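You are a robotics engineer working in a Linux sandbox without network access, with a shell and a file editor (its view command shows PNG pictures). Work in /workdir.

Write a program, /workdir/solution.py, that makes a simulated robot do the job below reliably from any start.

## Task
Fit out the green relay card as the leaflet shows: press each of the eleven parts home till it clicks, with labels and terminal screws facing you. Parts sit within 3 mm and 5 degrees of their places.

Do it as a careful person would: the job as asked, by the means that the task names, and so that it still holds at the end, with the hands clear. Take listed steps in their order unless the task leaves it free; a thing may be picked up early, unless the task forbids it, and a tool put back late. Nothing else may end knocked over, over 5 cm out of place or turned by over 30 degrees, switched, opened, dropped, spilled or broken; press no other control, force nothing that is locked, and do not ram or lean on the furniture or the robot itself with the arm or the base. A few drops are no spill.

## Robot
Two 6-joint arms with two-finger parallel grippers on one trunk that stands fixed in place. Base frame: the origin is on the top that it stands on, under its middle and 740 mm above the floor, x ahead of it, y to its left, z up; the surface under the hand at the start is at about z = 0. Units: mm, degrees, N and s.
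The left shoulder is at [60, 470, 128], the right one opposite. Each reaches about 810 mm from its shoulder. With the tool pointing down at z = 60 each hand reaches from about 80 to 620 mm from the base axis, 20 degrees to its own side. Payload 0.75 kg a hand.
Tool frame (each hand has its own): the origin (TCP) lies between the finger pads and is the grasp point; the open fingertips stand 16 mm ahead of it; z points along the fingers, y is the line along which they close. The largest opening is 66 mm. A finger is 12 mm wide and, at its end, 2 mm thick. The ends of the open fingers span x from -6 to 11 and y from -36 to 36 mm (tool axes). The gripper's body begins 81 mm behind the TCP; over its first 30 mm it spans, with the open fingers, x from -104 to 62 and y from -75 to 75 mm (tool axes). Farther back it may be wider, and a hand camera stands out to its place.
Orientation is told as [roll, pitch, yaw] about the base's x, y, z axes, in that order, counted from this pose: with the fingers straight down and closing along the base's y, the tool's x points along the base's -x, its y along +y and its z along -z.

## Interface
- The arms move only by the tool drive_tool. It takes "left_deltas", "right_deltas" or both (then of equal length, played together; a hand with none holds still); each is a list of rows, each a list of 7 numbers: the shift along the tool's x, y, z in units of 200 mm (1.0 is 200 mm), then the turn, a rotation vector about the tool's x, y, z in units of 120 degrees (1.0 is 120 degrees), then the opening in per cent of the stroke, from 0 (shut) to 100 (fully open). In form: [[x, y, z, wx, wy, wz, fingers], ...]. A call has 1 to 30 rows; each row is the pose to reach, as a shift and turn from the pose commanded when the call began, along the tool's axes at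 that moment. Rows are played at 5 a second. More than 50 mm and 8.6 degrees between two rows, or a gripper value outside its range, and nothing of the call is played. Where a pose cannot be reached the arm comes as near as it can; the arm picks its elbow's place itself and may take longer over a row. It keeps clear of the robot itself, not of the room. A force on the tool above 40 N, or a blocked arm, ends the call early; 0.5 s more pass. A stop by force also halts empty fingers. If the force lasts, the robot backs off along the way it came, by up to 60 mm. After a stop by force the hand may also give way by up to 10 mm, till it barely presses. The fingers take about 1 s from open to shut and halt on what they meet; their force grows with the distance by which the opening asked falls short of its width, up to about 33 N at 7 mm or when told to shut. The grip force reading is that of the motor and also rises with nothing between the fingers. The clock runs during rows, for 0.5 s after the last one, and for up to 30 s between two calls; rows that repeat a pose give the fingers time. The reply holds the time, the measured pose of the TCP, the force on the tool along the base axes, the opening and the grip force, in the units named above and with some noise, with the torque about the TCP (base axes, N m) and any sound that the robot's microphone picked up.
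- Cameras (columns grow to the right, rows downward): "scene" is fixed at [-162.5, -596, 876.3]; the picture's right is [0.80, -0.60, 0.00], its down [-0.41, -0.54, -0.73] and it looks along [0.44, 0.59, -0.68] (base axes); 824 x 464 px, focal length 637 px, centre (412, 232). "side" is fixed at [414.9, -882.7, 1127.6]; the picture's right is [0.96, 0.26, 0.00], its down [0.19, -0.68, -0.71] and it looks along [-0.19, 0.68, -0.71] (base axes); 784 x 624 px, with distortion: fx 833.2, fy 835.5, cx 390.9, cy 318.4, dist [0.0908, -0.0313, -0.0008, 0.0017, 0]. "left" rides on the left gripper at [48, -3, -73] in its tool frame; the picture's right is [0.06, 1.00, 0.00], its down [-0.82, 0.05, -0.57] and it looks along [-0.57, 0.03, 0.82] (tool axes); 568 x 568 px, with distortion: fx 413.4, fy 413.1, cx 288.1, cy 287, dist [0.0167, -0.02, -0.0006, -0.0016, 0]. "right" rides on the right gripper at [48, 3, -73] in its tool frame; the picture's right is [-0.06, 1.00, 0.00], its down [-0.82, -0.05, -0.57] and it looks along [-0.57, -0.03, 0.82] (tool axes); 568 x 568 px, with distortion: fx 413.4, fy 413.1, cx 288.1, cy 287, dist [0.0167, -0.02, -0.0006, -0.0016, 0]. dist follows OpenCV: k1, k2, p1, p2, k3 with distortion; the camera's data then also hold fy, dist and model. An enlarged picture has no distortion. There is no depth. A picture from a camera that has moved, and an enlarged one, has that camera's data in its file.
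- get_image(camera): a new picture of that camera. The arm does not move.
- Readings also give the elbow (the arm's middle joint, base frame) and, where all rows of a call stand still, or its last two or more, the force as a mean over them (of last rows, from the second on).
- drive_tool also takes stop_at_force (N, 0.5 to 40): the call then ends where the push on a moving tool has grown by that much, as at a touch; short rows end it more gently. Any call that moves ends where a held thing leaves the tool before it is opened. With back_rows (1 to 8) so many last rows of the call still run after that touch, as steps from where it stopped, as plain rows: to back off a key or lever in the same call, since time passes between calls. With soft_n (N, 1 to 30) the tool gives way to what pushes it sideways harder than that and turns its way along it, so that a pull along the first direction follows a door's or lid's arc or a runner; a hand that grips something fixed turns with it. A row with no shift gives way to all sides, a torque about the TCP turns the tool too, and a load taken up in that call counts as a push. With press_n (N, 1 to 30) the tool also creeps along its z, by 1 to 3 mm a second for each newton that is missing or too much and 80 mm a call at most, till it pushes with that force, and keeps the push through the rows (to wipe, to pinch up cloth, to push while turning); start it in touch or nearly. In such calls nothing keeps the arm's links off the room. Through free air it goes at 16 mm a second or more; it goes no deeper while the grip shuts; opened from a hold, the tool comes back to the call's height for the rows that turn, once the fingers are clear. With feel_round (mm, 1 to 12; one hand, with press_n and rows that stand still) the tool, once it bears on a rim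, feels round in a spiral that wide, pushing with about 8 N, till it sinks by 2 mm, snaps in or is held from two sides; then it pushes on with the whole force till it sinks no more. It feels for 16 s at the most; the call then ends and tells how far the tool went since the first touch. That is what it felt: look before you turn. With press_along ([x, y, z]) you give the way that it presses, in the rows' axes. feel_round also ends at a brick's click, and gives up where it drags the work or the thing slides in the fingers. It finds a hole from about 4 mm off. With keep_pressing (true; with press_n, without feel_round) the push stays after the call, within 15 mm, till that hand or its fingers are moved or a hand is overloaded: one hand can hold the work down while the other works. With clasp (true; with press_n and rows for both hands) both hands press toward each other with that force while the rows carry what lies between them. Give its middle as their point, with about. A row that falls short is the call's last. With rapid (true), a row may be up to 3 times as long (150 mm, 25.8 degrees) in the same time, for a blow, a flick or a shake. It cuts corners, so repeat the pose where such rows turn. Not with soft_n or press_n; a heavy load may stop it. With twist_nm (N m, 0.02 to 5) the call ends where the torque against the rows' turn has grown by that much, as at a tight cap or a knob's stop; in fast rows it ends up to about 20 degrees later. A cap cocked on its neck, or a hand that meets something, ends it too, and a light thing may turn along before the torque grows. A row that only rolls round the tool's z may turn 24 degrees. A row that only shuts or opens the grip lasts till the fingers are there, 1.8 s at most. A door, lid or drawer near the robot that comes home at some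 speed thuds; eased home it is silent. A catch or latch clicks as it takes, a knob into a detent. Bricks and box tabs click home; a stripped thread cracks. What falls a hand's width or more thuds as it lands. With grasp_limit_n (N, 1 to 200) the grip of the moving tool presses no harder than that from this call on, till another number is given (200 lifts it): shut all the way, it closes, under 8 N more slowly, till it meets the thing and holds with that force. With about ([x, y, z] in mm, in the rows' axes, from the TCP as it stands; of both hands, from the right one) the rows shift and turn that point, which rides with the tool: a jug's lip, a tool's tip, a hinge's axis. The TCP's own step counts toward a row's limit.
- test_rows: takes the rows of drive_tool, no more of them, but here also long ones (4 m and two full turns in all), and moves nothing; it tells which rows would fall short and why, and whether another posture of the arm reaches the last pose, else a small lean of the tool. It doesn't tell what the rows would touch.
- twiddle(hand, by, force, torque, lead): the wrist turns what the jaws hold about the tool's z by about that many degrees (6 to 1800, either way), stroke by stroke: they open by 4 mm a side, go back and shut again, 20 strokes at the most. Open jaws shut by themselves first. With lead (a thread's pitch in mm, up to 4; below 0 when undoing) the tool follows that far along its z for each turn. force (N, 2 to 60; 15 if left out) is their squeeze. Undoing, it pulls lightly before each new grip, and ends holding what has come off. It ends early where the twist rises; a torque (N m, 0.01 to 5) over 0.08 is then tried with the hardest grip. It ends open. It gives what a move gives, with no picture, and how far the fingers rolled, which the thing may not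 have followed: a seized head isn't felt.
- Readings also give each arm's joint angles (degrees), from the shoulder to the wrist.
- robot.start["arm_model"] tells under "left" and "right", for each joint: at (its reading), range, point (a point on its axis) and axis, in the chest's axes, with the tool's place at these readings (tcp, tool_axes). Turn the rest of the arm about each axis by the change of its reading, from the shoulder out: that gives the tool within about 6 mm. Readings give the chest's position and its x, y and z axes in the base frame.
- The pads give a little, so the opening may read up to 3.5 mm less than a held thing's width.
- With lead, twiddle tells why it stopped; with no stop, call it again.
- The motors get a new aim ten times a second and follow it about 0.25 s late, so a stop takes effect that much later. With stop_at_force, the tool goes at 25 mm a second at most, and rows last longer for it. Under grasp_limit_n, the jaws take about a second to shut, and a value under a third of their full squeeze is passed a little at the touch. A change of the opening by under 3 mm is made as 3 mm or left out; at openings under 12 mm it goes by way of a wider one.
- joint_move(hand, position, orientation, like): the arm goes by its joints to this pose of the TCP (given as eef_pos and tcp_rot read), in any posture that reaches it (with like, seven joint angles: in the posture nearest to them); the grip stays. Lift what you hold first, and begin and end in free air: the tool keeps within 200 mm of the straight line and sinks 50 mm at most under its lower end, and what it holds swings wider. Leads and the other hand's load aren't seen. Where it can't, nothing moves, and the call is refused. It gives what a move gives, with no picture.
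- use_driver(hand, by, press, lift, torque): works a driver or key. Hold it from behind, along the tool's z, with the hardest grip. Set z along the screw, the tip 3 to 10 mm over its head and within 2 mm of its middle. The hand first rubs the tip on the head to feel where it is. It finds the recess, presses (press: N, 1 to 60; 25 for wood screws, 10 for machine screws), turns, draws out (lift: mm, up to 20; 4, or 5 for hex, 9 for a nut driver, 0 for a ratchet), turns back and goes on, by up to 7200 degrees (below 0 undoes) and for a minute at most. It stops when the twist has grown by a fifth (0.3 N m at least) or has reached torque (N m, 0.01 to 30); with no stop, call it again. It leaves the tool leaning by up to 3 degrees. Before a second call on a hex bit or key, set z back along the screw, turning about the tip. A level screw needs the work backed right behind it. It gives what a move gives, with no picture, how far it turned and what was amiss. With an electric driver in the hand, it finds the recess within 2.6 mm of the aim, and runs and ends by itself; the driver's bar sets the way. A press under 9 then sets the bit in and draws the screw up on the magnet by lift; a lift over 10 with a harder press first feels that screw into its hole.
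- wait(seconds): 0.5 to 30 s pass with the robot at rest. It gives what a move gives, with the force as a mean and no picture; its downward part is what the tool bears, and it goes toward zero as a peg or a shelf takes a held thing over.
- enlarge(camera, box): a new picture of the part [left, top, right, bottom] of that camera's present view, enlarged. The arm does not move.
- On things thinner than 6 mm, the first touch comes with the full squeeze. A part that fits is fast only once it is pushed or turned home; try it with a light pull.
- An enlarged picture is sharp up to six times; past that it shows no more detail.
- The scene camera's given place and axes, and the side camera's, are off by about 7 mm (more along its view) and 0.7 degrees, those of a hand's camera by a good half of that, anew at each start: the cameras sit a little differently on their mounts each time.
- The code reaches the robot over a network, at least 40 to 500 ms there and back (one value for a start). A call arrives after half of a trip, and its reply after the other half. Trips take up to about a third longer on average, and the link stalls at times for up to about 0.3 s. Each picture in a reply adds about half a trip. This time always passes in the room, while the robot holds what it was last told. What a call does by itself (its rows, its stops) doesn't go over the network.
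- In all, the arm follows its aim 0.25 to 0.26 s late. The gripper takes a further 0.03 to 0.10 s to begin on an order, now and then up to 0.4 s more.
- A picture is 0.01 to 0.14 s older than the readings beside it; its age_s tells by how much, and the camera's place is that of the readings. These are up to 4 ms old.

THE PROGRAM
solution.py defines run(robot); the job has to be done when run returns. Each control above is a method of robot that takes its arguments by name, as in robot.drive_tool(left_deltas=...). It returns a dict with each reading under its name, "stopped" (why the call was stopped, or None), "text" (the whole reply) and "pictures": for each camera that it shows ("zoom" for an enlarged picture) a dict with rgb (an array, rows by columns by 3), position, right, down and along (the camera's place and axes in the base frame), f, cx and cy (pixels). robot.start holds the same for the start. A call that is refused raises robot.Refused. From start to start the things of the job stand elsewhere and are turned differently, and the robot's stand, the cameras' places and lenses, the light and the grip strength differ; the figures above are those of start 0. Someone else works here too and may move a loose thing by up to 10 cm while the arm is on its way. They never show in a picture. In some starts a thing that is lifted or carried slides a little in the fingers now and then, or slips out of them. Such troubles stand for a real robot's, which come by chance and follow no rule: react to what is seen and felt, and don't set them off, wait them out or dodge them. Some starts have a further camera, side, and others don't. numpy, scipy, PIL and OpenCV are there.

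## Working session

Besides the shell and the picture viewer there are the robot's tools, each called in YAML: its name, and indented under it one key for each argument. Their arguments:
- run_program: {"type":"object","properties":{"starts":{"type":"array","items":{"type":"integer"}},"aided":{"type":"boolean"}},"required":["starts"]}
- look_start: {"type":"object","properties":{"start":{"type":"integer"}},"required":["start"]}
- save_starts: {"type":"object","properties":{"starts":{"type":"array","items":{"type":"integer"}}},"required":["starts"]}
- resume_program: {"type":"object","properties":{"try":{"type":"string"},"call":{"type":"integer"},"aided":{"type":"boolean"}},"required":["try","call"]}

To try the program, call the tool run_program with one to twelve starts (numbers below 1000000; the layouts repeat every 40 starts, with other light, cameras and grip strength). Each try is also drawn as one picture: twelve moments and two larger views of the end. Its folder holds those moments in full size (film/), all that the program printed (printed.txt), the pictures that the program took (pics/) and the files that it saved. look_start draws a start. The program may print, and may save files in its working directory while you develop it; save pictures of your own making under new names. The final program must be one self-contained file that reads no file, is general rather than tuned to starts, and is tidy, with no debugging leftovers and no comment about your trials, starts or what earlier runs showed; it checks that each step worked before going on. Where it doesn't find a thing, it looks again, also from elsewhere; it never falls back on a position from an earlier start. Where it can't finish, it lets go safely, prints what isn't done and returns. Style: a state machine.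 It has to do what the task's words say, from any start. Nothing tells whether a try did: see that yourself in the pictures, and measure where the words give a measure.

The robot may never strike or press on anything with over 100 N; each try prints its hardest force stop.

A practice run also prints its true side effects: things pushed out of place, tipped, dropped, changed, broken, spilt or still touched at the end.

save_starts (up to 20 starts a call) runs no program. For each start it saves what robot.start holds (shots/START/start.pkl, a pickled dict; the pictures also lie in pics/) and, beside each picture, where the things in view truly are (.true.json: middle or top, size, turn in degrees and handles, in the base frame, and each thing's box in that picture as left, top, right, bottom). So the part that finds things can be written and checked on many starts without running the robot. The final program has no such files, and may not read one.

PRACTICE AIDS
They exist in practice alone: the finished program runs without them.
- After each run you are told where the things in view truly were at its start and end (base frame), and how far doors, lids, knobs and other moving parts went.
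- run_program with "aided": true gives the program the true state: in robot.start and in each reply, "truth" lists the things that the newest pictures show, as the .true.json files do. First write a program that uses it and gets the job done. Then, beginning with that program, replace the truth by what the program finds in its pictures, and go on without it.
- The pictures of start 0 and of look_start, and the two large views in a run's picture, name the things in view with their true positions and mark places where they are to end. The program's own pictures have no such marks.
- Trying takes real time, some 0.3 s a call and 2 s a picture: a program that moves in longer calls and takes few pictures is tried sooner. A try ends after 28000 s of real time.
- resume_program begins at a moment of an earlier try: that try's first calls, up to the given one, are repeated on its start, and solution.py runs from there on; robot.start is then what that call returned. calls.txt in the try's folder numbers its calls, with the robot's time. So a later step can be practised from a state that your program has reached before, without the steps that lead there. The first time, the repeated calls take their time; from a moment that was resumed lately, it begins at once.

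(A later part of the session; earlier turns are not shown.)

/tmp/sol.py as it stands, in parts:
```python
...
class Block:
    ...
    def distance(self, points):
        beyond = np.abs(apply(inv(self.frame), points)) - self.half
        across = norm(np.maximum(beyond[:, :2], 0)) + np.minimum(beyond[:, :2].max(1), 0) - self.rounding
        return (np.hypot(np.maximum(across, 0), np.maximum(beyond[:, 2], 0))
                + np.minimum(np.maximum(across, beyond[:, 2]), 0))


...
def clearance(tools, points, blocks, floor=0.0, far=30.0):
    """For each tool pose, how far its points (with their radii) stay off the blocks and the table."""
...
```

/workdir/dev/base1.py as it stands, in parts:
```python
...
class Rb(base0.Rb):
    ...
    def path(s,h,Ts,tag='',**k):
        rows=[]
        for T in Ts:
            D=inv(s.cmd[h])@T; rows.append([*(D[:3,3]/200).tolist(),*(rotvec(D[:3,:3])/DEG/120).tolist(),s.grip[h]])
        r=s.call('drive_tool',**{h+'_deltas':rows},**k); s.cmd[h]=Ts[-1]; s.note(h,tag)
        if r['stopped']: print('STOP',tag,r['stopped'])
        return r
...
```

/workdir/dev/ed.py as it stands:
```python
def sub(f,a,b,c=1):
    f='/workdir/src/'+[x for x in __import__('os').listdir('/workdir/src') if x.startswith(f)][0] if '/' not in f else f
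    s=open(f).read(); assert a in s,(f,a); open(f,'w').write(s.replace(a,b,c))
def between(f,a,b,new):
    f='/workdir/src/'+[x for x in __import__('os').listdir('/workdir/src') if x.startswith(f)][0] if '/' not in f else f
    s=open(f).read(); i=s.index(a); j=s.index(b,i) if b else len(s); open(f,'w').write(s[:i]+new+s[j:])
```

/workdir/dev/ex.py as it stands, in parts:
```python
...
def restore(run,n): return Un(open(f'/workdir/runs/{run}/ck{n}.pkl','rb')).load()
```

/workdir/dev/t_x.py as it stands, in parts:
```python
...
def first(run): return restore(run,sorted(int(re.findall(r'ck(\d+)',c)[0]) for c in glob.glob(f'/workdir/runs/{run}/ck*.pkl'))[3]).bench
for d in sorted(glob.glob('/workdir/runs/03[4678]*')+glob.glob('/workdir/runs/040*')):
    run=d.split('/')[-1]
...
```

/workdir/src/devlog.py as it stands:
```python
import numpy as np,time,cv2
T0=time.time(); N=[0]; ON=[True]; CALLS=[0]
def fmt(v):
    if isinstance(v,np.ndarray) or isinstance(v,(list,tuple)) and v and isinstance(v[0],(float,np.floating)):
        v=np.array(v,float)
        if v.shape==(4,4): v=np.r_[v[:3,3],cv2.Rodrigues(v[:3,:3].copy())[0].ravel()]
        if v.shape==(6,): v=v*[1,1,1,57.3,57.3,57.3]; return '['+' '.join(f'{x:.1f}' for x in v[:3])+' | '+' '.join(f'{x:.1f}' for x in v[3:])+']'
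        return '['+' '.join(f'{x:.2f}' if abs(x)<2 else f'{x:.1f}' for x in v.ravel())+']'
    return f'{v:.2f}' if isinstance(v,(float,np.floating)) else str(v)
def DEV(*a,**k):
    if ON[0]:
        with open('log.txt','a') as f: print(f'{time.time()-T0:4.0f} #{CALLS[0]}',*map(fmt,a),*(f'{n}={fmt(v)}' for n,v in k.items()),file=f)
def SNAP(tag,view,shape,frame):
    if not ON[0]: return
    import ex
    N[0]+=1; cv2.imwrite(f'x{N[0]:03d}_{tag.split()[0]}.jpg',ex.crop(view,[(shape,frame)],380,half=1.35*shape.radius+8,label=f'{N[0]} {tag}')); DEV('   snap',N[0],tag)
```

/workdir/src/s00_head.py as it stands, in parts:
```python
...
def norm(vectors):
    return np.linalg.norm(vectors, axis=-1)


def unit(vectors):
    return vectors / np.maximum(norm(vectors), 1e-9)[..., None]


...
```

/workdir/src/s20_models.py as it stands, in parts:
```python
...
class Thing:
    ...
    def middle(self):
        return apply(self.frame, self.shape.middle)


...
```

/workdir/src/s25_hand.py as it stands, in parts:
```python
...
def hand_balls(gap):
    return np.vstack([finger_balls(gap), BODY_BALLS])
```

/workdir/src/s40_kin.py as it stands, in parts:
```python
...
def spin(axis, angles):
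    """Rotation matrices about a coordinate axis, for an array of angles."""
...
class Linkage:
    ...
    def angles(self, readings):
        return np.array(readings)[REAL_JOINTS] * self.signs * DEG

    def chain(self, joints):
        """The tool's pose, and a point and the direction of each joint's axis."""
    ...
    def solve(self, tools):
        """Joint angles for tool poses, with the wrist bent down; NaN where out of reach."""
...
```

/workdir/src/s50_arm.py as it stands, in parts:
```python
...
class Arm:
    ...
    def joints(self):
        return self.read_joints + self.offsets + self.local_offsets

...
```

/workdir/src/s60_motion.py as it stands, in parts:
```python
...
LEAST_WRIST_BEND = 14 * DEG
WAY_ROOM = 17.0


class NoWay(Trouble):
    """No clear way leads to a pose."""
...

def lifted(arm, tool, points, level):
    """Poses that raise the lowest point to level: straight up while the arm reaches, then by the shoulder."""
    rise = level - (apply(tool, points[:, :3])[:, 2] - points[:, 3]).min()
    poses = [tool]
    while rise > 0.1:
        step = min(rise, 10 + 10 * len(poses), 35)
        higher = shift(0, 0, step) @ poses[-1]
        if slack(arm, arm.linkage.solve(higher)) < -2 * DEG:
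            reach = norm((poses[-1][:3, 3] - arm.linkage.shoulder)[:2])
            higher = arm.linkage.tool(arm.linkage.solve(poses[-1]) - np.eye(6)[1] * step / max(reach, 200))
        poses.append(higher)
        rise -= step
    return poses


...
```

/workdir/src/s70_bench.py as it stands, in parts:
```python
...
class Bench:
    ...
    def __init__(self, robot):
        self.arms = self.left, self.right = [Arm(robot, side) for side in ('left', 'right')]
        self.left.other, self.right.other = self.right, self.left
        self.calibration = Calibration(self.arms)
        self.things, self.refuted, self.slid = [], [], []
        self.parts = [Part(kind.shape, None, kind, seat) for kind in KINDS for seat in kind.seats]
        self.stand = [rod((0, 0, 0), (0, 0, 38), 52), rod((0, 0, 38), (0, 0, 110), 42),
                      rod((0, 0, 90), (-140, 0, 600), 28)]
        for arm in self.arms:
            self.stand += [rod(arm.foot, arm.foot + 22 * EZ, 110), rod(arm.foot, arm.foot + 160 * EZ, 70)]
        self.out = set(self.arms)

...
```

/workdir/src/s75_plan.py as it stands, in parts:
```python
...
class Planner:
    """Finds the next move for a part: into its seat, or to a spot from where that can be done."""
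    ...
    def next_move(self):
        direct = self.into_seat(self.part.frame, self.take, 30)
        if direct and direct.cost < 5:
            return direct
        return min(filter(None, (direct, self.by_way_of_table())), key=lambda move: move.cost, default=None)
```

```bash
cd /workdir; cat src/s50_arm.py
```

```text
from s45_room import *
from s30_vision import *
from s40_kin import *


# ---------------------------------------------------------------- driving an arm

ROW_SHIFT, ROW_TURN, MOST_ROWS = 200.0, 120 * DEG, 30
FINGER_GIVE = 0.036  # by how many mm a newton the fingers stand wider than is read
STIFFNESS = np.array([43, 265, 227, 78, 37, 10.4]) * 1000  # of the joints, in N mm a radian


class Trouble(Exception):
    """A step did not work out."""


def camera_pose(data):
    left, _, right = np.linalg.svd(np.stack([data['right'], data['down'], data['along']], 1))
    return pose(left @ right, data['position'])


def line(start, goal, stride):
    """Poses along a straight line, at most stride mm apart."""
    step = difference(goal, start)
    count = int(max(norm(step[:3]) / stride, norm(step[3:]) / (7 * DEG))) + 1
    return [nudge(start, step * (k + 1) / count) for k in range(count)]


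class Arm:
    """One arm and its camera.  All poses are true ones: the readings' errors are taken out."""

    def __init__(self, robot, side):
        self.robot, self.side, self.other = robot, side, None
        self.linkage = Linkage(robot.start['arm_model'][side], robot.start['chest position'])
        self.offsets, self.local_offsets, self.turning = np.zeros((3, 6))
        self.opening, self.heard, self.balance = FULL_GAP, '', np.ones(3)
        self.foot = self.linkage.shoulder * (1, 1, 0)
        self.barred = [rod(self.foot, self.foot + 84 * EZ, 118), rod(self.foot, self.foot + 300 * EZ, 70)]
        self.read(robot.start)
        self.command = self.reading
        self.goal = self.tool
        self.lens = Picture(robot.start['pictures'][side])
        self.told_mount = inv(self.reading) @ camera_pose(robot.start['pictures'][side])
        self.mount = self.told_mount

    def read(self, reply):
        angles = reply[self.side + '_tcp_rot']
        self.reading = pose(Rotation.from_euler('xyz', angles, degrees=True).as_matrix() @ FINGERS_DOWN,
                            reply[self.side + '_eef_pos'])
        self.read_joints = self.joints_at(self.reading, self.linkage.angles(reply[self.side + '_joint angles']))
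        self.gap, self.squeeze = reply[self.side + '_finger_gap'], reply[self.side + '_finger_force']
        self.force = np.array(reply[self.side + '_contact_force'])
        self.heard += ''.join(row for row in reply['text'].splitlines() if row.startswith('heard'))

    def joints_at(self, reading, near):
        """The joint readings, with their rounding made good from the pose that was read."""
        weights = np.array([1, 1, 1, 100, 100, 100])
        slopes = self.linkage.jacobian(near) * weights[:, None]
        miss = difference(reading, self.linkage.tool(near)) * weights
        return near + np.linalg.solve(slopes.T @ slopes + 2500 * np.eye(6), slopes.T @ miss)

    @property
    def joints(self):
        return self.read_joints + self.offsets + self.local_offsets

    @property
    def tool(self):
        return self.linkage.tool(self.joints)

    def trailing(self, joints):
        """How far the joints stay off their aims, by their friction and the way they last turned."""
        stretch = (norm((self.linkage.tool(joints) @ (0, 0, -170, 1))[:2] - self.linkage.shoulder[:2]) - 290) / 200
        sag = np.array([0, 0.67 + 0.52 * stretch, 0.42, 0, 0, 0])
        friction = np.array([0.16, 0.56 + 0.28 * stretch, 0.43, 0.17, 0.21, 0.14])
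        return (sag - friction * self.turning) * DEG

    def command_for(self, goal, push=(0, 0, 0), point=TIP):
        """The command that brings the tool from its last goal to this one, and pushes there with a force."""
        joints, before = self.linkage.solve(np.array([goal, self.goal]))
        if not np.isfinite(joints - before).all():
            raise Trouble('a pose is out of reach')
        self.turning = np.clip(self.turning + (joints - before) / (0.1 * DEG), -1, 1)
        self.goal = goal
        give = np.array(push) @ self.linkage.jacobian(joints, apply(goal, point))[:3] / STIFFNESS
        return self.linkage.tool(joints + give - self.trailing(joints) - self.offsets - self.local_offsets)

    def barred_at(self, tool):
        """Where the zone that the robot bars round the arm's foot truly lies, for a hand near this pose."""
        error = tool @ inv(self.linkage.tool(self.linkage.solve(tool) - self.offsets))
        return [Block(error @ block.frame, block.half, block.rounding + 2) for block in self.barred]

    def rows(self, commands):
        steps = [difference(inv(self.command) @ command, np.eye(4)) for command in commands]
        return {self.side + '_deltas': [[*step[:3] / ROW_SHIFT, *step[3:] / ROW_TURN, 100 * self.opening / FULL_GAP]
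                                        for step in steps]}

    def may_go(self, goal):
        """Whether the robot lets the hand go straight to a pose near by."""
        aim = self.command @ inv(self.tool) @ goal
        return 'fall short' not in self.robot.test_rows(**self.rows(line(self.command, aim, 10)))['text']

    def play(self, aims, rest=0):
        """Sends these commands, and stays at the last for some rows.  Gives why the arm was stopped, or None."""
        commands = [self.command]
        for aim in aims:
            commands += line(commands[-1], aim, 48)
        commands = commands[1:] + commands[-1:] * rest
        for first in range(0, len(commands), MOST_ROWS):
            batch = commands[first:first + MOST_ROWS]
            reply = self.robot.drive_tool(**self.rows(batch))
            self.command = batch[-1]
            self.read(reply)
            if reply['stopped'] or 'out of reach' in reply['text']:
                DEV('STOP', [row for row in reply['text'].splitlines() if 'reach' in row])
                self.other.read(reply)
                for arm in (self, self.other):
                    arm.command = arm.reading
                    arm.jump(arm.tool)
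                return reply['stopped'] or 'out of reach'
        return None

    def drive(self, goals, rest=0):
        """Goes through these poses, from where the hand truly is."""
        self.goal, self.turning = self.tool, np.zeros(6)
        return self.play([self.command_for(goal) for goal in goals], rest)

    def move(self, *goals, stride=6, rest=0):
        """Goes to these poses one after the other, in straight lines."""
        stopped = self.drive([step for a, b in zip((self.tool, *goals), goals) for step in line(a, b, stride)], rest)
        if stopped:
            raise Trouble('the hand was stopped: ' + stopped)

    def push(self, forces, point):
        """Pushes on what it touches with these forces in turn, at a point on the tool, straight below its last goal."""
        goal = shift(0, 0, -self.miss(point)[2] - 2) @ self.goal
        self.goal, self.turning = self.tool, np.zeros(6)
        return self.play([self.command_for(goal, force, point) for force in forces], 1)

    def miss(self, point=TIP):
        """How far a point on the tool is short of its goal."""
        return apply(self.goal, point) - apply(self.tool, point)

    def line_up(self, goal, tolerance, point=TIP):
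        """Goes to goal, and on again till a point on the tool is near enough over its place."""
        for allowance in (1, 1.2, 1.4, 1.6):
            far = norm((apply(goal, point) - apply(self.tool, point))[:2]) > 8
            self.move(*[shift(0, 0, 6) @ goal] * int(far), goal, rest=1)
            DEV('   line up', self.miss(point), force=self.force)
            if norm(self.miss(point) * (1, 1, 0.3)) < tolerance * allowance:
                return
            if norm(self.miss(point)) > 4 and norm(self.force) > 14:
                break
        if norm(self.miss(point)) > 4:
            raise Trouble('the hand is held off its place')

    def jump(self, goal):
        """Goes to a pose by the joints, after which the commanded pose is known exactly.  Gives whether it could."""
        command = self.command_for(goal)
        angles = Rotation.from_matrix(command[:3, :3] @ FINGERS_DOWN).as_euler('xyz', degrees=True)
        like = np.insert(self.linkage.solve(command) * self.linkage.signs / DEG, 2, 0)
        try:
            self.read(self.robot.joint_move(hand=self.side, position=command[:3, 3].tolist(),
                                            orientation=angles.tolist(), like=like.tolist()))
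        except self.robot.Refused as refusal:
            DEV('JUMP REFUSED', refusal)
            return False
        self.command = command
        return True

    def grip(self, opening):
        self.opening = min(opening, FULL_GAP)
        self.play([], 1)

    def look(self, points):
        """A view through the hand's camera, enlarged to these points if any are given."""
        self.read(self.robot.wait(seconds=0.5))
        size = self.lens.size
        low, high = 0 * size, size
        if points is not None:
            at = self.lens.pixels(apply(inv(self.tool @ self.mount), points))
            low, high = np.clip(at.min(0) - 10, 0, size), np.clip(at.max(0) + 10, 0, size)
        side = max((high - low).max(), size[0] / 6)
        corner = np.clip((low + high - side) / 2, 0, size - side)
        cutout = [int(value) for value in (*corner, *(corner + side))]
        data = self.robot.enlarge(camera=self.side, box=cutout)['pictures']['zoom']
        return self.placed(Shot(None, [Picture(data, self.balance)], arm=self, joints=self.read_joints,
                                gap=self.gap + FINGER_GIVE * self.squeeze))

    def anchor(self, shot, correction):
        """Takes it that the hand truly was where this correction puts it when it took the shot."""
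        joints = self.linkage.solve(correction @ shot.tool)
        if np.isfinite(joints).all():
            self.local_offsets = (joints - shot.joints - self.offsets + np.pi) % (2 * np.pi) - np.pi
        self.placed(shot)

    def placed(self, shot):
        """Sets where a shot was taken from, by the present calibration."""
        shot.tool = self.linkage.tool(shot.joints + self.offsets + self.local_offsets)
        shot.camera = shot.tool @ self.mount
        shot.blockers[:1] = [(finger_shape(shot.gap), shot.tool, 0.8)]
        return shot


@dataclass
class Shot(View):
    """A view from a hand's camera."""
    arm: Arm = None
    joints: np.ndarray = None
    gap: float = FULL_GAP
    tool: np.ndarray = None
```

```bash
cd /workdir; cat src/s75_plan.py; grep -h -B3 "would meet" runs/03[4-9]*/log.txt runs/04*/log.txt | cut -c1-170; sed -n 89,93p runs/041_start264/log.txt | cut -c1-150
```

```text
from s72_seek import *


# ---------------------------------------------------------------- choosing a grasp

MOST_TILT = 56 * DEG
FINGER_PLAY = (7, 4.5, 2.5)


@dataclass
class Move:
    """How an arm is to take a part, and where to."""
    cost: float
    arm: Arm
    hold: Hold
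    grasp: np.ndarray   # the tool's pose in the part's frame
    opening: float
    target: np.ndarray
    seats: bool


def bearings(kind):
    """For each way in which the fingers may lie on a part: the hold, and the tool's pose in the part's frame."""
    holds, grasps = [], []
    for hold, sign, angle in itertools.product(kind.holds, (1, -1), np.arange(0, 360, 5) * DEG):
        across = sign * np.eye(3)[hold.axis]
        ahead = rot(across * angle) @ np.eye(3)[hold.axis - 1]
        holds.append(hold)
        grasps.append(pose(np.c_[np.cross(across, ahead), across, ahead], hold.middle) @ shift(-TIP))
    return holds, np.array(grasps)


def way_out(tool):
    """The direction nearest to straight up in which the open fingers slide off a part."""
    return unit(EZ - tool[2, 1] * tool[:3, 1])


def strain(arm, tools, tilt_weight):
    """The cost of holding a hand in these poses; infinite where the arm cannot."""
    tilt = np.arccos(np.clip(-tools[..., 2, 2], -1, 1))
    costs = np.full(tilt.shape, np.inf)
    upright = tools[tilt < MOST_TILT]
    room = np.minimum(*(slack(arm, arm.linkage.solve(shift(0, 0, rise) @ upright)) for rise in (0, 35)))
    costs[tilt < MOST_TILT] = np.where(room > 0, np.exp(-np.abs(room) / (8 * DEG)), np.inf)
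    return costs + tilt_weight * tilt ** 2 + 8 * tools[..., 2, 1] ** 2


def crowding(room, least, scale):
    return np.where(room > least, 3 * np.exp(-np.abs(room - least) / scale), np.inf)


def body_crowding(tools, costs, blocks):
    """The costs with that of the room for the gripper's body added."""
    costs, open_to = costs.copy(), np.isfinite(costs)
    costs[open_to] += crowding(clearance(tools[open_to], BODY_BALLS, blocks), 0, 4)
    return costs


def place_tips(kind, hold, grasp, stations, seats):
    """Shifts a grasp over the held faces to where it grips well and has room.

    The stations are the part's poses, each with the blocks round it.  Gives the cost, the grasp and the opening.
    """
    plane = np.delete(np.eye(3), hold.axis, 0)
    half = plane @ hold.half
    reach = np.maximum(0.8 * half, 4)
    offsets = np.stack(np.meshgrid(*np.linspace(-reach, reach, 11).T), -1).reshape(-1, 2)
    edge = offsets[:, None] + np.outer(np.linspace(-5, 5, 15), plane @ grasp[:3, 0])
    touch = np.clip((half - np.abs(edge)).min(-1) / min(3.5, half.min()), 0, 1)
    contact = (edge * touch[..., None]).sum(1) / np.maximum(touch.sum(1), 1e-6)[:, None]
    costs = np.where(touch.mean(1) > 0.08, hold.cost - 0.8 * np.log(touch.mean(1) + 1e-6), np.inf)
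    costs += 0.4 * dot(contact / half, contact / half)
    if seats:
        costs += 0.04 * norm((hold.middle + contact @ plane - kind.crown) * (1, 1, 0) @ plane.T) ** 2
    grasps = np.array([shift(offset @ plane) @ grasp for offset in offsets])
    for frame, _ in stations:
        costs[clearance(frame @ grasps, finger_balls(hold.width)[::2], []) < -0.5] = np.inf
    grasps, costs = grasps[np.isfinite(costs)], costs[np.isfinite(costs)]
    if not len(costs):
        return np.inf, grasp, FULL_GAP
    openings = np.minimum(hold.width + 2 * np.array(FINGER_PLAY), FULL_GAP)
    for frame, blocks in stations[::-1]:
        blocks = [block for block in blocks + blocks_of(kind.shape, frame)
                  if block.distance(frame[None, :3, 3])[0] < 90]
        rooms = np.array([clearance(frame @ grasps, finger_balls(opening), blocks, -9, 6) for opening in openings])
        costs = costs + crowding(rooms, 0.3, 1.5).min(0)
    best = costs.argmin()
    return costs[best], grasps[best], openings[rooms[:, best].argmax()]


def spots(kind, frame, blocks, count, seed):
    """Poses in which a part, now in frame, could be laid down on free table, and what speaks against each."""
    shape, random = kind.shape, np.random.default_rng(seed)
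    places = random.uniform((70, -280, 8), (450, 380, 8), (count, 3))
    room = np.min([block.distance(places) for block in blocks], 0) - shape.radius
    places, room = places[room > 12], room[room > 12]
    rests = np.array([min((twin[:3, :3] @ rest for twin in kind.twins), key=frame[2, :3].dot) for rest in kind.rests()])
    present = rests @ -frame[2, :3]
    chances = 1 + len(rests) * (present == present.max())
    chosen = random.choice(len(rests), len(places), p=chances / chances.sum())
    uprights = [shift(0, 0, max((shape.corners - shape.middle) @ down)) @ pose(standing(down)) @ shift(-shape.middle)
                for down in rests]
    frames = np.array([pose(rot(EZ * random.uniform(0, 2 * np.pi)), place * (1, 1, 0)) @ uprights[rest]
                       for place, rest in zip(places, chosen)])
    return frames, 1.5 * np.exp(-room / 20) + 1.5 * (present < present.max())[chosen]


def resting_place(bench, arm, kind, load):
    """The handiest pose in which to lay down what a hand holds."""
    blocks = bench.fixed_blocks() + arm.barred
    frames, costs = spots(kind, arm.tool @ load.frame, blocks, 3000, 0)
    tools = frames @ inv(load.frame)
    costs = body_crowding(tools, costs + strain(arm, tools, 0.6), blocks)
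    costs += norm(tools[:, :3, 3] - arm.tool[:3, 3]) / 200 + np.maximum(-clearance(tools, finger_balls(arm.gap), []), 0)
    return frames[costs.argmin()]


class Planner:
    """Finds the next move for a part: into its seat, or to a spot from where that can be done."""

    def __init__(self, bench, part, seat, failures):
        self.bench, self.part, self.kind = bench, part, part.kind
        self.holds, self.grasps = bearings(part.kind)
        nearest = min(bench.arms, key=lambda arm: norm(arm.foot - part.middle))
        self.blocks = bench.fixed_blocks(part)
        if norm(nearest.foot - part.middle) < 300:
            self.blocks += nearest.barred_at(pose(FINGERS_DOWN, part.middle))
        self.seats = [seat @ twin for twin in part.kind.twins]
        self.seed = len(failures)
        self.hold_costs = np.array([hold.cost for hold in self.holds])
        self.take = self.costs_at(part.frame, 0.6)
        for arm, tool in failures:
            alike = [apart(tool, part.frame @ grasp) < np.array([25, 25 * DEG]) for grasp in self.grasps]
            self.take[bench.arms.index(arm)] += 2.0 * np.all(alike, 1)
        self.fit = np.array([self.costs_at(frame, 3.0) for frame in self.seats])

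    def costs_at(self, frame, tilt_weight):
        """For each arm and bearing: the cost of holding the part in this pose."""
        tools = frame @ self.grasps
        return np.array([body_crowding(tools, strain(arm, tools, tilt_weight), self.blocks) for arm in self.bench.arms])

    def best_move(self, source, targets, costs, seats, tries):
        """The best move by costs for each target, arm and bearing, once the fingers' room is counted in."""
        best = None
        costs = costs + self.hold_costs
        queue = costs.min((0, 1))
        for _ in range(tries):
            index = queue.argmin()
            if queue[index] >= (best.cost if best else np.inf):
                break
            target, side = np.unravel_index(costs[..., index].argmin(), costs.shape[:2])
            arm, hold = self.bench.arms[side], self.holds[index]
            stations = [(source, self.blocks), (targets[target], self.blocks)]
            extra, grasp, opening = place_tips(self.kind, hold, self.grasps[index], stations, seats)
            cost = costs[target, side, index] + extra - hold.cost
            allowed = clearance(source @ grasp, hand_balls(opening), arm.barred_at(source @ grasp), -99)[0] > -1
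            if allowed and cost < (best.cost if best else np.inf):
                best = Move(cost, arm, hold, grasp, opening, targets[target], seats)
            alike = np.abs(self.grasps[:, :3, 1:3] - self.grasps[index, :3, 1:3]).max((1, 2)) < 0.2
            queue += min(extra - hold.cost, 2) / 2 * alike
            queue[index] = np.inf
        return best

    def into_seat(self, source, take, tries):
        return self.best_move(source, self.seats, take + self.fit, True, tries)

    def rough_costs(self, frames, costs):
        """For each pose of the part: the least cost of holding it there too, by the joints alone."""
        least = np.full(len(frames), np.inf)
        for arm, row in zip(self.bench.arms, costs + self.hold_costs):
            usable = np.flatnonzero(np.isfinite(row))
            for first in range(0, len(usable), 20):
                some = usable[first:first + 20]
                tools = frames[:, None] @ self.grasps[some]
                low = (tools[..., 2, :3] @ BODY_CORNERS.T).min(-1) + tools[..., 2, 3] < 6
                least = np.minimum(least, np.where(low, np.inf, strain(arm, tools, 0.6) + row[some]).min(1))
        return least

    def by_way_of_table(self):
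        """The first of two moves, with the cost of both."""
        take = self.take.copy()
        for index in np.flatnonzero(np.isfinite(take).any(0)):
            if index % 2:
                take[:, index] = np.inf
            else:
                take[:, index] += place_tips(self.kind, self.holds[index], self.grasps[index],
                                             [(self.part.frame, self.blocks)], False)[0] - self.hold_costs[index]
        frames, against = spots(self.kind, self.part.frame, self.blocks, 5000, self.seed)
        rough = against + self.rough_costs(frames, take) + np.minimum(self.rough_costs(frames, self.fit.min(0)), 30)
        take = np.where(np.isfinite(take), self.take, np.inf)
        moves = []
        for index in np.argsort(rough)[:min(np.isfinite(rough).sum(), 150)]:
            there = self.costs_at(frames[index], 0.6)
            onward = min((there + self.fit + self.hold_costs).min(), 30)
            moves.append((against[index] + (take + there + self.hold_costs).min() + onward, onward, index, there))
        best = None
        for _, onward, index, there in sorted(moves, key=lambda entry: entry[0])[:4]:
            move = self.best_move(self.part.frame, [frames[index]], (take + there)[None], False, 6)
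            if move:
                second = self.into_seat(frames[index], there, 3)
                move.cost += against[index] + (second.cost if second else 30)
                best = move if best is None or move.cost < best.cost else best
        return best

    def next_move(self):
        direct = self.into_seat(self.part.frame, self.take, 30)
        if direct and direct.cost < 5:
            return direct
        return min(filter(None, (direct, self.by_way_of_table())), key=lambda move: move.cost, default=None)
1043 #421    snap 47 held 0.70
1046 #422    line up [0.55 0.39 -0.15] force=[-0.10 4.1 -0.50]
1048 #423 enter [0.2 -0.9 3.3 | -0.2 -0.1 0.2] force=[-0.50 -0.10 1.50]
1050 #424 STOP ["right hand out of reach, approached as far as the arm can: row 3 (row 3: the arm would meet the robot's body; short by 9.0 mm and 1.0 degrees)"]
1052 #426 rocked [-0.4 -0.3 1.6 | -0.3 -0.2 -0.1] force=[0.50 -8.3 1.10] gap=19.00
1052 #426 == PRESS green terminal block
1054 #427   SOUND heard: snap
1054 #427 STOP ["right hand out of reach, approached as far as the arm can: row 3 (row 3: the arm would meet the robot's body; short by 3.0 mm and 0.0 degrees)"]
--
 657 #232 == CHOOSE fuse cover
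 657 #232 == SEARCH relay
 657 #232 == INSPECT relay
 667 #235 STOP ["left hand out of reach, approached as far as the arm can: row 20 (row 20: the arm would meet the robot's body; short by 11.0 mm and 0.0 degrees)"]
--
 408 #148    snap 9 inspect 0.86
 408 #148 == PICK red fuse
 408 #148 move left 3.79 True [-14.1 0.0 23.9 | 169.2 0.0 61.6] 32.60 [249.1 143.5 21.3 | -0.0 0.0 -90.7]
 417 #151 STOP ["left hand out of reach, approached as far as the arm can: row 25 (row 25: the arm would meet the robot's body; short by 14.0 mm and 0.0 degrees)"]
--
 965 #447    line up [1.31 -0.32 -1.52] force=[0.10 -4.2 -0.50]
 966 #448    line up [1.04 -0.12 2.1] force=[-0.20 0.10 -1.70]
 968 #449 enter [-0.8 -0.3 6.6 | -0.0 0.1 -0.1] force=[-0.60 -0.20 3.8]
 969 #450 STOP ["right hand out of reach, approached as far as the arm can: row 3 (row 3: the arm would meet the robot's body; short by 6.0 mm and 1.0 degrees)"]
 971 #452 rocked [-0.7 -0.3 6.6 | 0.1 0.5 0.2] force=[0.10 4.6 -2.0] gap=19.20
 972 #453 STOP ["right hand out of reach, approached as far as the arm can: row 3 (row 3: the arm would meet the robot's body; short by 10.0 mm and 1.0 degrees)"]
--
 980 #459    line up [0.47 -0.43 -3.4] force=[-0.60 0.50 0.80]
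 981 #460    line up [0.29 0.03 -1.85] force=[0.60 -3.6 0.90]
 983 #461 enter [-0.4 0.1 5.9 | -0.0 0.0 0.1] force=[-0.40 -6.0 5.2]
 984 #462 STOP ["right hand out of reach, approached as far as the arm can: row 3 (row 3: the arm would meet the robot's body; short by 7.0 mm and 1.0 degrees)"]
 986 #464 rocked [-0.4 0.2 5.9 | 0.3 0.2 -0.0] force=[-0.20 -4.7 2.2] gap=19.10
 987 #465 STOP ["right hand out of reach, approached as far as the arm can: row 3 (row 3: the arm would meet the robot's body; short by 4.0 mm and 0.0 degrees)"]
--
 997 #471    line up [0.85 -0.36 0.52] force=[0.10 -6.0 -0.40]
 998 #472    line up [0.48 -0.23 0.07] force=[0.20 2.6 -1.20]
1000 #473 enter [-0.6 -1.1 5.8 | 0.2 0.1 0.2] force=[-1.40 -4.1 5.5]
1001 #474 STOP ["right hand out of reach, approached as far as the arm can: row 3 (row 3: the arm would meet the robot's body; short by 7.0 mm and 1.0 degrees)"]
1003 #476 rocked [-1.1 -1.2 7.0 | -0.2 -0.2 -0.1] force=[0.20 -4.7 -0.30] gap=19.10
1005 #477 STOP ["right hand out of reach, approached as far as the arm can: row 3 (row 3: the arm would meet the robot's body; short by 14.0 mm and 1.0 degrees)"]
--
1016 #484    line up [1.06 -0.10 -0.90] force=[0.20 -1.10 -0.50]
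1017 #485    line up [0.96 -0.10 -0.90] force=[-0.70 4.5 -0.60]
1019 #486 enter [0.9 0.3 6.1 | 0.2 -0.2 0.2] force=[-0.20 -4.9 3.6]
1021 #487 STOP ["right hand out of reach, approached as far as the arm can: row 3 (row 3: the arm would meet the robot's body; short by 7.0 mm and 1.0 degrees)"]
1023 #489 rocked [0.0 -0.4 0.3 | -0.6 0.7 0.3] force=[-0.50 5.8 0.10] gap=19.10
1023 #489 == PRESS green terminal block
1024 #490 STOP ["right hand out of reach, approached as far as the arm can: row 2 (row 2: the arm would meet the robot's body; short by 4.0 mm and 0.0 degrees)"]
 425 #157 == PICK red fuse
 425 #157 move right 4.68 True [-14.1 0.0 23.9 | 169.2 0.0 61.6] 32.60 [249.1 143.5 21.3 | 0.0 0.0 89.3]
 439 #163 pregrasp 0.94 [-0.7 0.8 -1.2 | -0.5 -0.4 -0.2]
 439 #163    snap 11 pregrasp 0.94
 440 #165    line up [0.79 -2.1 0.38] force=[-0.60 -2.4 0.40]
```

```bash
cd /workdir/dev; grep -c "would meet" ../runs/03[4-9]*/log.txt ../runs/04*/log.txt | grep -v ":0"; cat ../src/s25_hand.py; cat > t_body.py <<'E'
from live import *
devlog.ON[0]=False
import os
res=[]
for d in sorted(glob.glob('/workdir/runs/03[4-8]*')+glob.glob('/workdir/runs/04*')):
    run=d.split('/')[-1]
    if not os.path.exists(d+'/plays.txt') or not os.path.exists(d+'/calls.txt'): continue
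    cks=sorted(int(re.findall(r'ck(\d+)',c)[0]) for c in glob.glob(d+'/ck*.pkl'))
    b=restore(run,cks[1]).bench
    bad=[int(re.findall(r'#(\d+)',l)[0]) for l in open(d+'/log.txt') if 'would meet' in l]
    for l in open(d+'/plays.txt'):
        c,j=l.split(' ',1); j=json.loads(j); c=int(c); a=getattr(b,j['side'])
        T,P,_=a.linkage.chain(np.array(j['cmd']))
        hand=clearance(T,hand_balls(33),b.stand[:3],-99,200)[0]; fore=min(k.distance(np.linspace(P[2],P[4],20)).min() for k in b.stand[:3])
        res.append((run,c,j['side'],hand,fore,any(0<k-c<3 for k in bad),np.array(j['cmd'])/DEG,T[:3,3]))
for r in res:
    if r[5]: print('BAD',*r[:3],round(r[3]),round(r[4]),r[6].round(),r[7].round())
seen=set()
for key in (3,4):
    print('--',key); n=0
    for r in sorted(res,key=lambda r:r[key]):
        if (key,r[0]) in seen: continue
        seen.add((key,r[0])); n+=1
        if n<9: print(*r[:3],round(r[3]),round(r[4]),r[5],r[6].round(),r[7].round())
E
python t_body.py
```

```text
../runs/040_start224/log.txt:2
../runs/040_start227/log.txt:1
../runs/041_start264/log.txt:9
from s20_models import *


# ---------------------------------------------------------------- the gripper

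TIP = np.array([3.5, 0, 16.5])
FULL_GAP = 66.0
FINGER_SECTIONS = np.array([  # z, the two ends along x, the inner and the outer face
    (TIP[2], -1.5, 8.5, 0, 1.7), (-36, -20.2, 19, 5.1, 25), (-45, -23.5, 28, 5.9, 27),
    (-58, -28, 28, 7.1, 27), (-81, -21, 21, 7.1, 27)])
HAND_BOXES = (  # the ends along x, the half width and the ends along z
    (-18, 18, 75, -110, -81), (-63, 35, 21, -145, -100), (-115, -63, 22, -145, -94),
    (42, 64, 12, -96, -73), (-35, 35, 28, -235, -145))


def finger_rings(gap, side, sections=FINGER_SECTIONS):
    return np.array([[(x, side * (gap / 2 + y), z) for x, y in ((a, inner), (b, inner), (b, outer), (a, outer))]
                     for z, a, b, inner, outer in sections])


def finger_shape(gap):
    return Shape([Solid(finger_rings(gap, side)[k:k + 2], 'black', drawn=k == 0)
                  for side in (-1, 1) for k in range(3)])


def grid_points(low, high, spacing):
    """Points on the faces of a box."""
    points = np.array(list(itertools.product(*(np.linspace(a, b, 2 + int((b - a) / spacing))
                                               for a, b in zip(low, high)))))
    return points[((points == low) | (points == high)).any(1)]


def balls(points, radius):
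    return np.c_[points, np.broadcast_to(radius, len(points))]


BODY_BALLS = balls(np.vstack([grid_points((a, -half, low), (b, half, high), 27)
                              for a, b, half, low, high in HAND_BOXES]), 5)
BODY_CORNERS = BODY_BALLS[ConvexHull(BODY_BALLS[:, :3]).vertices, :3]


def finger_balls(gap):
    """Points on the fingers, each with the room that it needs."""
    depths = np.array([0, 2, 4.5, 7.5, 11, 15, 20, 26, 33, 42, 52, 62, 75])
    sections = np.array([np.interp(depths, TIP[2] - FINGER_SECTIONS[:, 0], column) for column in FINGER_SECTIONS.T]).T
    rings = np.vstack([finger_rings(gap, side, sections) for side in (-1, 1)])
    points = np.concatenate([rings, (rings[:, ::2] + rings[:, 1::2]) / 2], 1).reshape(-1, 3)
    return balls(points, 0.03 * (TIP[2] - points[:, 2]))


def hand_balls(gap):
    return np.vstack([finger_balls(gap), BODY_BALLS])
BAD 040_start224 422 right 25 41 [ 93.  49.  53. -44.  80. -78.] [164. 102.  70.]
BAD 040_start224 423 right 21 42 [ 93.  51.  54. -45.  79. -77.] [170. 100.  52.]
BAD 040_start227 233 right 200 446 [ -1. -26. 114.   4.  93.  -1.] [ 282. -461.  235.]
BAD 041_start264 149 right 200 449 [  0. -25. 113.   1.  88.  -1.] [ 302. -466.  237.]
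BAD 041_start264 448 right 24 43 [ 93.  49.  53. -45.  79. -78.] [166. 101.  71.]
BAD 041_start264 449 right 19 41 [ 93.  51.  54. -45.  78. -78.] [169. 100.  52.]
BAD 041_start264 460 right 25 44 [ 93.  50.  53. -43.  79. -79.] [165. 102.  65.]
BAD 041_start264 461 right 20 44 [ 93.  50.  54. -43.  78. -78.] [169. 100.  53.]
BAD 041_start264 472 right 25 41 [ 94.  49.  52. -45.  80. -79.] [164. 103.  75.]
BAD 041_start264 473 right 21 40 [ 93.  51.  53. -45.  79. -78.] [169. 102.  53.]
BAD 041_start264 485 right 23 41 [ 93.  49.  54. -45.  79. -77.] [166. 100.  72.]
BAD 041_start264 486 right 19 39 [ 93.  51.  54. -46.  79. -77.] [169.  99.  52.]
-- 3
041_start264 165 right 2 60 False [ 97.  26. 111. -20.  87. 162.] [  95. -201.   18.]
034_start74 146 left 4 132 False [-83.  18. 105.   1.  50.  -5.] [115.  51.  31.]
040_start238 416 left 4 98 False [ -88.   20.  104.    7.   63. -143.] [98. 86. 25.]
036_start129 131 left 6 133 False [-107.   17.  127.   75.   55. -136.] [106.  87.  34.]
040_start227 360 left 6 139 False [-80.  26.  94. -11.  59. -95.] [103.  21.  28.]
041_start267 366 left 6 140 False [-80.  26.  94. -11.  60. -95.] [103.  21.  28.]
041_start278 142 left 7 130 False [-102.   14.  127.   75.   49. -130.] [123.  75.  42.]
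034_start70 377 left 8 115 False [ -84.   38.   72.    6.   75. -134.] [129. -19.  26.]
-- 4
037_start177 450 left 33 32 False [-95.  52.  42.  15.  58. -37.] [  47. -198.   72.]
041_start264 483 right 18 36 False [ 94.  50.  54. -45.  79. -77.] [164.  99.  60.]
041_start267 422 left 16 37 False [-93.  48.  59.  30.  51. -47.] [ 100. -163.   29.]
040_start224 430 right 24 41 False [ 93.  50.  53. -45.  79. -77.] [167. 102.  60.]
036_start142 592 left 18 54 False [-91.  43.  68.  26.  50. -63.] [ 114. -129.   24.]
036_start129 408 right 7 54 False [ 91.  41.  71. -20.  42.  33.] [ 91. 141.  33.]
037_start167 472 left 19 62 False [-91.  45.  62.  14.  56. -41.] [  92. -131.   29.]
041_start278 128 right 20 64 False [ 92.  43.  51. -12.  87.  90.] [78. 75. 90.]
```

```bash
cd /workdir; cat src/s40_kin.py; sed -n 1,85p src/s00_head.py; cat src/s85_room.py; grep -n "slack(\|strain(" src/*.py | cut -c1-140
```

```text
from s00_head import *


# ---------------------------------------------------------------- kinematics

FINGERS_DOWN = np.diag([-1.0, 1.0, -1.0])
REAL_JOINTS = [0, 1, 3, 4, 5, 6]
JOINT_AXES = (2, 1, 1, 2, 1, 2)


def spin(axis, angles):
    """Rotation matrices about a coordinate axis, for an array of angles."""
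    a, b = (axis + 1) % 3, (axis + 2) % 3
    result = np.zeros(np.shape(angles) + (3, 3))
    result[..., axis, axis] = 1
    result[..., a, a] = result[..., b, b] = np.cos(angles)
    result[..., b, a] = np.sin(angles)
    result[..., a, b] = -result[..., b, a]
    return result


def tool_axes(yaw):
    """The tool pointing down, its camera facing the way yaw."""
    return rot(EZ * yaw) @ FINGERS_DOWN


class Linkage:
    """The geometry of one arm.  Joint angles count alike for both arms."""

    def __init__(self, model, chest):
        points, axes = np.array(model['point']), np.array(model['axis'])
        self.signs = np.array([axes[0, 2], 1, 1, axes[0, 2], 1, axes[0, 2]])
        self.limits = np.sort(np.array(model['range'])[REAL_JOINTS] * self.signs[:, None], 1) * DEG
        self.shoulder = points[1] + chest
        angles = self.angles(model['at'])
        upper = (spin(2, angles[0]) @ spin(1, angles[1])).T @ (points[3] - points[1])
        self.upper, self.upper_lean = norm(upper), np.arctan2(upper[0], upper[2])
        self.forearm, self.hand = norm(points[5] - points[3]), norm(model['tcp'] - points[5])
        self.links = np.array([0 * EZ, upper * (1, 0, 1), self.forearm * EZ, 0 * EZ, 0 * EZ, self.hand * EZ])

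    def angles(self, readings):
        return np.array(readings)[REAL_JOINTS] * self.signs * DEG

    def chain(self, joints):
        """The tool's pose, and a point and the direction of each joint's axis."""
        axes, origin, points, directions = np.eye(3), self.shoulder, [], []
        for axis, angle, link in zip(JOINT_AXES, joints, self.links):
            points.append(origin)
            directions.append(axes[:, axis])
            axes = axes @ spin(axis, angle)
            origin = origin + axes @ link
        return pose(axes, origin), np.array(points), np.array(directions)

    def tool(self, joints):
        return self.chain(joints)[0]

    def jacobian(self, joints, point=None):
        """Motion of a point on the tool (the TCP if none), and the tool's turn, for each joint."""
        tool, points, directions = self.chain(joints)
        return np.c_[np.cross(directions, (tool[:3, 3] if point is None else point) - points), directions].T

    def solve(self, tools):
        """Joint angles for tool poses, with the wrist bent down; NaN where out of reach."""
        wrist = tools[..., :3, 3] - self.hand * tools[..., :3, 2] - self.shoulder
        span = norm(wrist)
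        cosine = (span ** 2 - self.upper ** 2 - self.forearm ** 2) / (2 * self.upper * self.forearm)
        bend = np.arccos(np.where(np.abs(cosine) < 1, cosine, np.nan))
        waist = np.arctan2(wrist[..., 1], wrist[..., 0])
        lift = (np.arctan2(norm(wrist[..., :2]), wrist[..., 2]) - self.upper_lean
                - np.arctan2(self.forearm * np.sin(bend), self.upper + self.forearm * cosine))
        elbow = bend + self.upper_lean
        hand = np.swapaxes(spin(2, waist) @ spin(1, lift + elbow), -1, -2) @ tools[..., :3, :3]
        return np.stack([waist, lift, elbow, np.arctan2(hand[..., 1, 2], hand[..., 0, 2]),
                         np.arccos(np.clip(hand[..., 2, 2], -1, 1)), np.arctan2(hand[..., 2, 1], -hand[..., 2, 0])], -1)
"""Fits out the relay card: finds each part, carries it to its socket and presses it home.

Lengths are in mm, forces in N and angles in radians unless a name says otherwise.
A pose is a 4 x 4 matrix.  The card's frame has x to the robot's right, y away from it
and z up; a seated part has the same axes, with its origin under its middle.
"""
import itertools
from contextlib import suppress
from dataclasses import dataclass, field
from enum import Enum, auto
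from functools import lru_cache, partial

import cv2
import numpy as np
from scipy.spatial import ConvexHull
from scipy.spatial.transform import Rotation

from devlog import DEV, SNAP

cv2.setNumThreads(1)

DEG = np.pi / 180
EX, EY, EZ = np.eye(3)


# ---------------------------------------------------------------- geometry

def rot(vector):
    return cv2.Rodrigues(np.asarray(vector, float))[0]


def rotvec(matrix):
    return Rotation.from_matrix(matrix).as_rotvec()


def pose(axes=None, origin=(0, 0, 0)):
    result = np.eye(4)
    if axes is not None:
        result[:3, :3] = axes
    result[:3, 3] = origin
    return result


def shift(*vector):
    return pose(None, np.ravel(vector))


def turn(vector):
    return pose(rot(vector))


def inv(frame):
    return pose(frame[:3, :3].T, -frame[:3, :3].T @ frame[:3, 3])


def apply(frame, points):
    return np.asarray(points) @ frame[:3, :3].T + frame[:3, 3]


def nudge(frame, step):
    """The frame shifted by step[:3] and turned about its own origin by step[3:]."""
    return pose(rot(step[3:]) @ frame[:3, :3], frame[:3, 3] + step[:3])


def difference(frame, start):
    """The step that nudges start onto frame."""
    return np.r_[frame[:3, 3] - start[:3, 3], rotvec(frame[:3, :3] @ start[:3, :3].T)]


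def norm(vectors):
    return np.linalg.norm(vectors, axis=-1)


def unit(vectors):
    return vectors / np.maximum(norm(vectors), 1e-9)[..., None]


def dot(a, b):
    return np.einsum('...i,...i->...', a, b)


def apart(a, b):
    """Distance and angle between two poses."""
    step = difference(a, b)
    return norm(step[:3]), norm(step[3:])
from s80_handle import *


# ---------------------------------------------------------------- making room

SLIDE, MOST_SLIDES = 18.0, 2


def slid_aside(bench, part, thing):
    """Where a thing can be slid to, to give a part the most room, and how much that is worth."""
    frames = np.array([thing.frame] + [shift(SLIDE * rot(EZ * yaw * DEG)[0]) @ thing.frame for yaw in range(0, 360, 15)])
    skin = balls(grid_points(thing.shape.low, thing.shape.high, 5), 0)
    room = clearance(frames, skin, bench.fixed_blocks(thing), -99)
    gaps = clearance(frames, skin, blocks_of(part.shape, part.frame), -99, 60)
    worth = (gaps - gaps[0]) * np.exp(-gaps[0] / 15) * (room > min(room[0], 0) - 0.5)
    return frames[worth.argmax()], worth.max()


def grasps_from_above(thing):
    """Yields holds on the sides of a thing, each with the tool's pose in the thing's frame."""
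    half = thing.shape.high - thing.shape.middle
    upright, *level = np.argsort(-np.abs(thing.frame[2, :3]))
    for (axis, other), sign, share in itertools.product((level, level[::-1]), (1, -1), np.linspace(-0.6, 0.6, 13)):
        across = unit(sign * thing.frame[:3, axis] * (1, 1, 0))
        tips = thing.middle + share * half[other] * thing.frame[:3, other] + max(half[upright] - 9, -2) * EZ
        tool = pose(np.c_[np.cross(EZ, across), across, -EZ], tips) @ shift(-TIP)
        if 2 * half[axis] < FULL_GAP - 9:
            yield Hold(axis, thing.shape.middle, half, 2 * abs(share)), inv(thing.frame) @ tool


def plan_slide(bench, part):
    """The loose thing that hems a part in and the move that slides it aside, or None."""
    options = []
    for thing in bench.loose(part):
        target, worth = slid_aside(bench, part, thing)
        if worth < 4 or bench.slid.count(thing) >= MOST_SLIDES:
            continue
        for (hold, grasp), arm in itertools.product(grasps_from_above(thing), bench.arms):
            tools = np.array([thing.frame, target]) @ grasp
            room = clearance(tools, hand_balls(hold.width + 9), bench.fixed_blocks(thing) + arm.barred, -9).min()
            cost = hold.cost + strain(arm, tools, 0).sum() + crowding(room, 0, 2) - worth / 2
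            if np.isfinite(cost):
                options.append((thing, Move(cost, arm, hold, grasp, hold.width + 9, target, False)))
    return min(options, key=lambda option: option[1].cost, default=None)


def slide(bench, thing, move):
    """Takes hold of a thing and slides it over the table."""
    arm, way = move.arm, move.target[:3, 3] - thing.frame[:3, 3]
    bench.slid.append(thing)
    arm.opening = move.opening
    bench.go(arm, shift(0, 0, 40) @ thing.frame @ move.grasp)
    refresh(bench, bench.look(arm), thing)
    goal = grounded(thing.shape, thing.frame) @ move.grasp
    arm.line_up(shift(0, 0, 13) @ goal, 1.2)
    arm.move(goal)
    DEV('slide down', arm.miss(), force=arm.force)
    if -arm.miss()[2] > 4:
        raise Trouble('the fingers did not get down beside its neighbour')
    arm.grip(0)
    held = inv(arm.tool) @ thing.frame
    if holding(arm, move.hold):
        arm.move(shift(way) @ arm.tool, stride=2)
        thing.frame = arm.tool @ held
    DEV('slid', arm.miss(), arm.gap, force=arm.force)
    let_go(arm, move.opening)
src/s60_motion.py:16:def slack(arm, joints):
src/s60_motion.py:30:        if slack(arm, arm.linkage.solve(higher)) < -2 * DEG:
src/s60_motion.py:89:    return tools[slack(arm, arm.linkage.solve(tools)) > 0]
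src/s75_plan.py:38:def strain(arm, tools, tilt_weight):
src/s75_plan.py:43:    room = np.minimum(*(slack(arm, arm.linkage.solve(shift(0, 0, rise) @ upright)) for rise in (0, 35)))
src/s75_plan.py:113:    costs = body_crowding(tools, costs + strain(arm, tools, 0.6), blocks)
src/s75_plan.py:140:        return np.array([body_crowding(tools, strain(arm, tools, tilt_weight), self.blocks) for arm in self.bench.arms])
src/s75_plan.py:176:                least = np.minimum(least, np.where(low, np.inf, strain(arm, tools, 0.6) + row[some]).min(1))
src/s80_handle.py:142:        if (slack(arm, arm.linkage.solve(goal)) < -4 * DEG
src/s80_handle.py:201:    costs = [body_crowding(tools, strain(arm, tools, 0), bench.fixed_blocks(part)) + crosswise
src/s85_room.py:41:            cost = hold.cost + strain(arm, tools, 0).sum() + crowding(room, 0, 2) - worth / 2
```

```bash
cd /workdir/dev; cp -r ../src /tmp/src_before; cat > _e.py <<'E'
from ed import *
sub('s40','''    def jacobian(self''','''    def forearm_ends(self, joints):
        """The places of the elbow and the wrist, for an array of joint angles."""
        upper = spin(2, joints[..., 0]) @ spin(1, joints[..., 1])
        elbow = self.shoulder + upper @ self.links[1]
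        return elbow, elbow + upper @ spin(1, joints[..., 2]) @ self.links[2]

    def jacobian(self''')
sub('s60','''WAY_ROOM = 17.0
''','''WAY_ROOM = 17.0
POLE = np.array([(0, 0, 90), (-140, 0, 600)])  # the ends of the robot's trunk
POLE_ROOM = 84.0  # between its axis and that of a forearm
''')
between('s60','def slack','def lifted','''def pole_distance(arm, joints):
    elbow, wrist = (np.cross(end - POLE[0], unit(POLE[1] - POLE[0])) for end in arm.linkage.forearm_ends(joints))
    share = np.clip(dot(elbow, elbow - wrist) / dot(elbow - wrist, elbow - wrist), 0, 1)
    return norm(elbow + share[..., None] * (wrist - elbow))


def slack(arm, joints):
    """How far joint angles stay inside the range that is used; below zero where they do not."""
    low, high = arm.linkage.limits.T + (JOINT_MARGIN, -JOINT_MARGIN)
    low[4], high[2] = LEAST_WRIST_BEND, 168 * DEG
    to_pole = (pole_distance(arm, joints) - POLE_ROOM) * DEG / 2
    return np.nan_to_num(np.minimum(np.minimum(joints - low, high - joints).min(-1), to_pole), nan=-1)


''')
sub('s70','''        self.stand = [rod((0, 0, 0), (0, 0, 38), 52), rod((0, 0, 38), (0, 0, 110), 42),
                      rod((0, 0, 90), (-140, 0, 600), 28)]
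''','''        self.stand = [rod((0, 0, 0), (0, 0, 38), 52), rod((0, 0, 38), (0, 0, 110), 42), rod(*POLE, 28)]
''')
E
python _e.py; cat > t_pole.py <<'E'
from live import *
devlog.ON[0]=False
import os
for d in sorted(glob.glob('/workdir/runs/03[4678]*')+glob.glob('/workdir/runs/04*'))[int(sys.argv[1])::2]:
    run=d.split('/')[-1]
    if not os.path.exists(d+'/calls.txt'): continue
    cks=sorted(int(re.findall(r'ck(\d+)',c)[0]) for c in glob.glob(d+'/ck*.pkl'))
    picks=[int(re.findall(r'#(\d+)',l)[0]) for l in open(d+'/log.txt') if '== PICK' in l]
    for n in picks:
        try: j=restore(run,n); k=restore(run,cks[cks.index(n)+1])
        except Exception: continue
        if j.state.name!='PICK' or k.move is None: continue
        m=k.move; dist=pole_distance(m.arm,m.arm.linkage.solve(np.array([j.part.frame,m.target])@m.grasp))
        if dist.min()>100: continue
        new=Planner(j.bench,j.part,j.seat,j.failures).next_move()
        print(run,n,j.part.kind.name,j.part.middle.round(),dist.round(),m.arm.side,round(m.cost,1),m.seats,'->',new and (new.arm.side,round(float(new.cost),1),new.seats),flush=True)
E
(python t_pole.py 0 > /tmp/a0 2>&1 & python t_pole.py 1 > /tmp/a1 2>&1; wait; cat /tmp/a0 /tmp/a1 | tail -30)
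```

```text
036_start125 422 green terminal block [ 150. -206.   10.] [ 97. 382.] left 3.0 True -> ('left', 3.1, True)
036_start129 392 green terminal block [ 292. -278.    8.] [482.  72.] right 3.0 False -> ('right', 3.1, False)
036_start142 583 green terminal block [ 121. -140.    8.] [ 82. 471.] left 2.9 False -> ('right', 3.0, False)
037_start167 463 orange terminal block [  96. -135.    8.] [ 95. 527.] left 2.9 False -> ('left', 3.2, False)
040_start224 408 green terminal block [ 221. -170.    8.] [405.  68.] right 3.3 True -> ('right', 3.0, False)
041_start267 413 green terminal block [ 115. -169.    8.] [ 88. 506.] left 2.9 False -> ('right', 3.1, False)
041_start276 230 fuse cover [  80. -121.   16.] [ 89. 332.] left 0.5 True -> ('right', 0.7, True)
037_start177 447 green terminal block [  74. -193.    8.] [ 64. 466.] left 3.0 False -> ('right', 3.4, False)
038_start204 392 green terminal block [ 108. -132.    8.] [ 93. 534.] left 2.9 False -> ('right', 3.1, False)
041_start264 148 red fuse [ 109. -225.    2.] [ 47. 394.] left 3.8 True -> ('right', 4.5, True)
041_start264 157 red fuse [ 109. -227.    3.] [ 94. 259.] right 4.7 True -> ('right', 4.7, True)
041_start264 431 green terminal block [ 221. -169.    8.] [405.  68.] right 3.2 True -> ('right', 3.0, False)
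```

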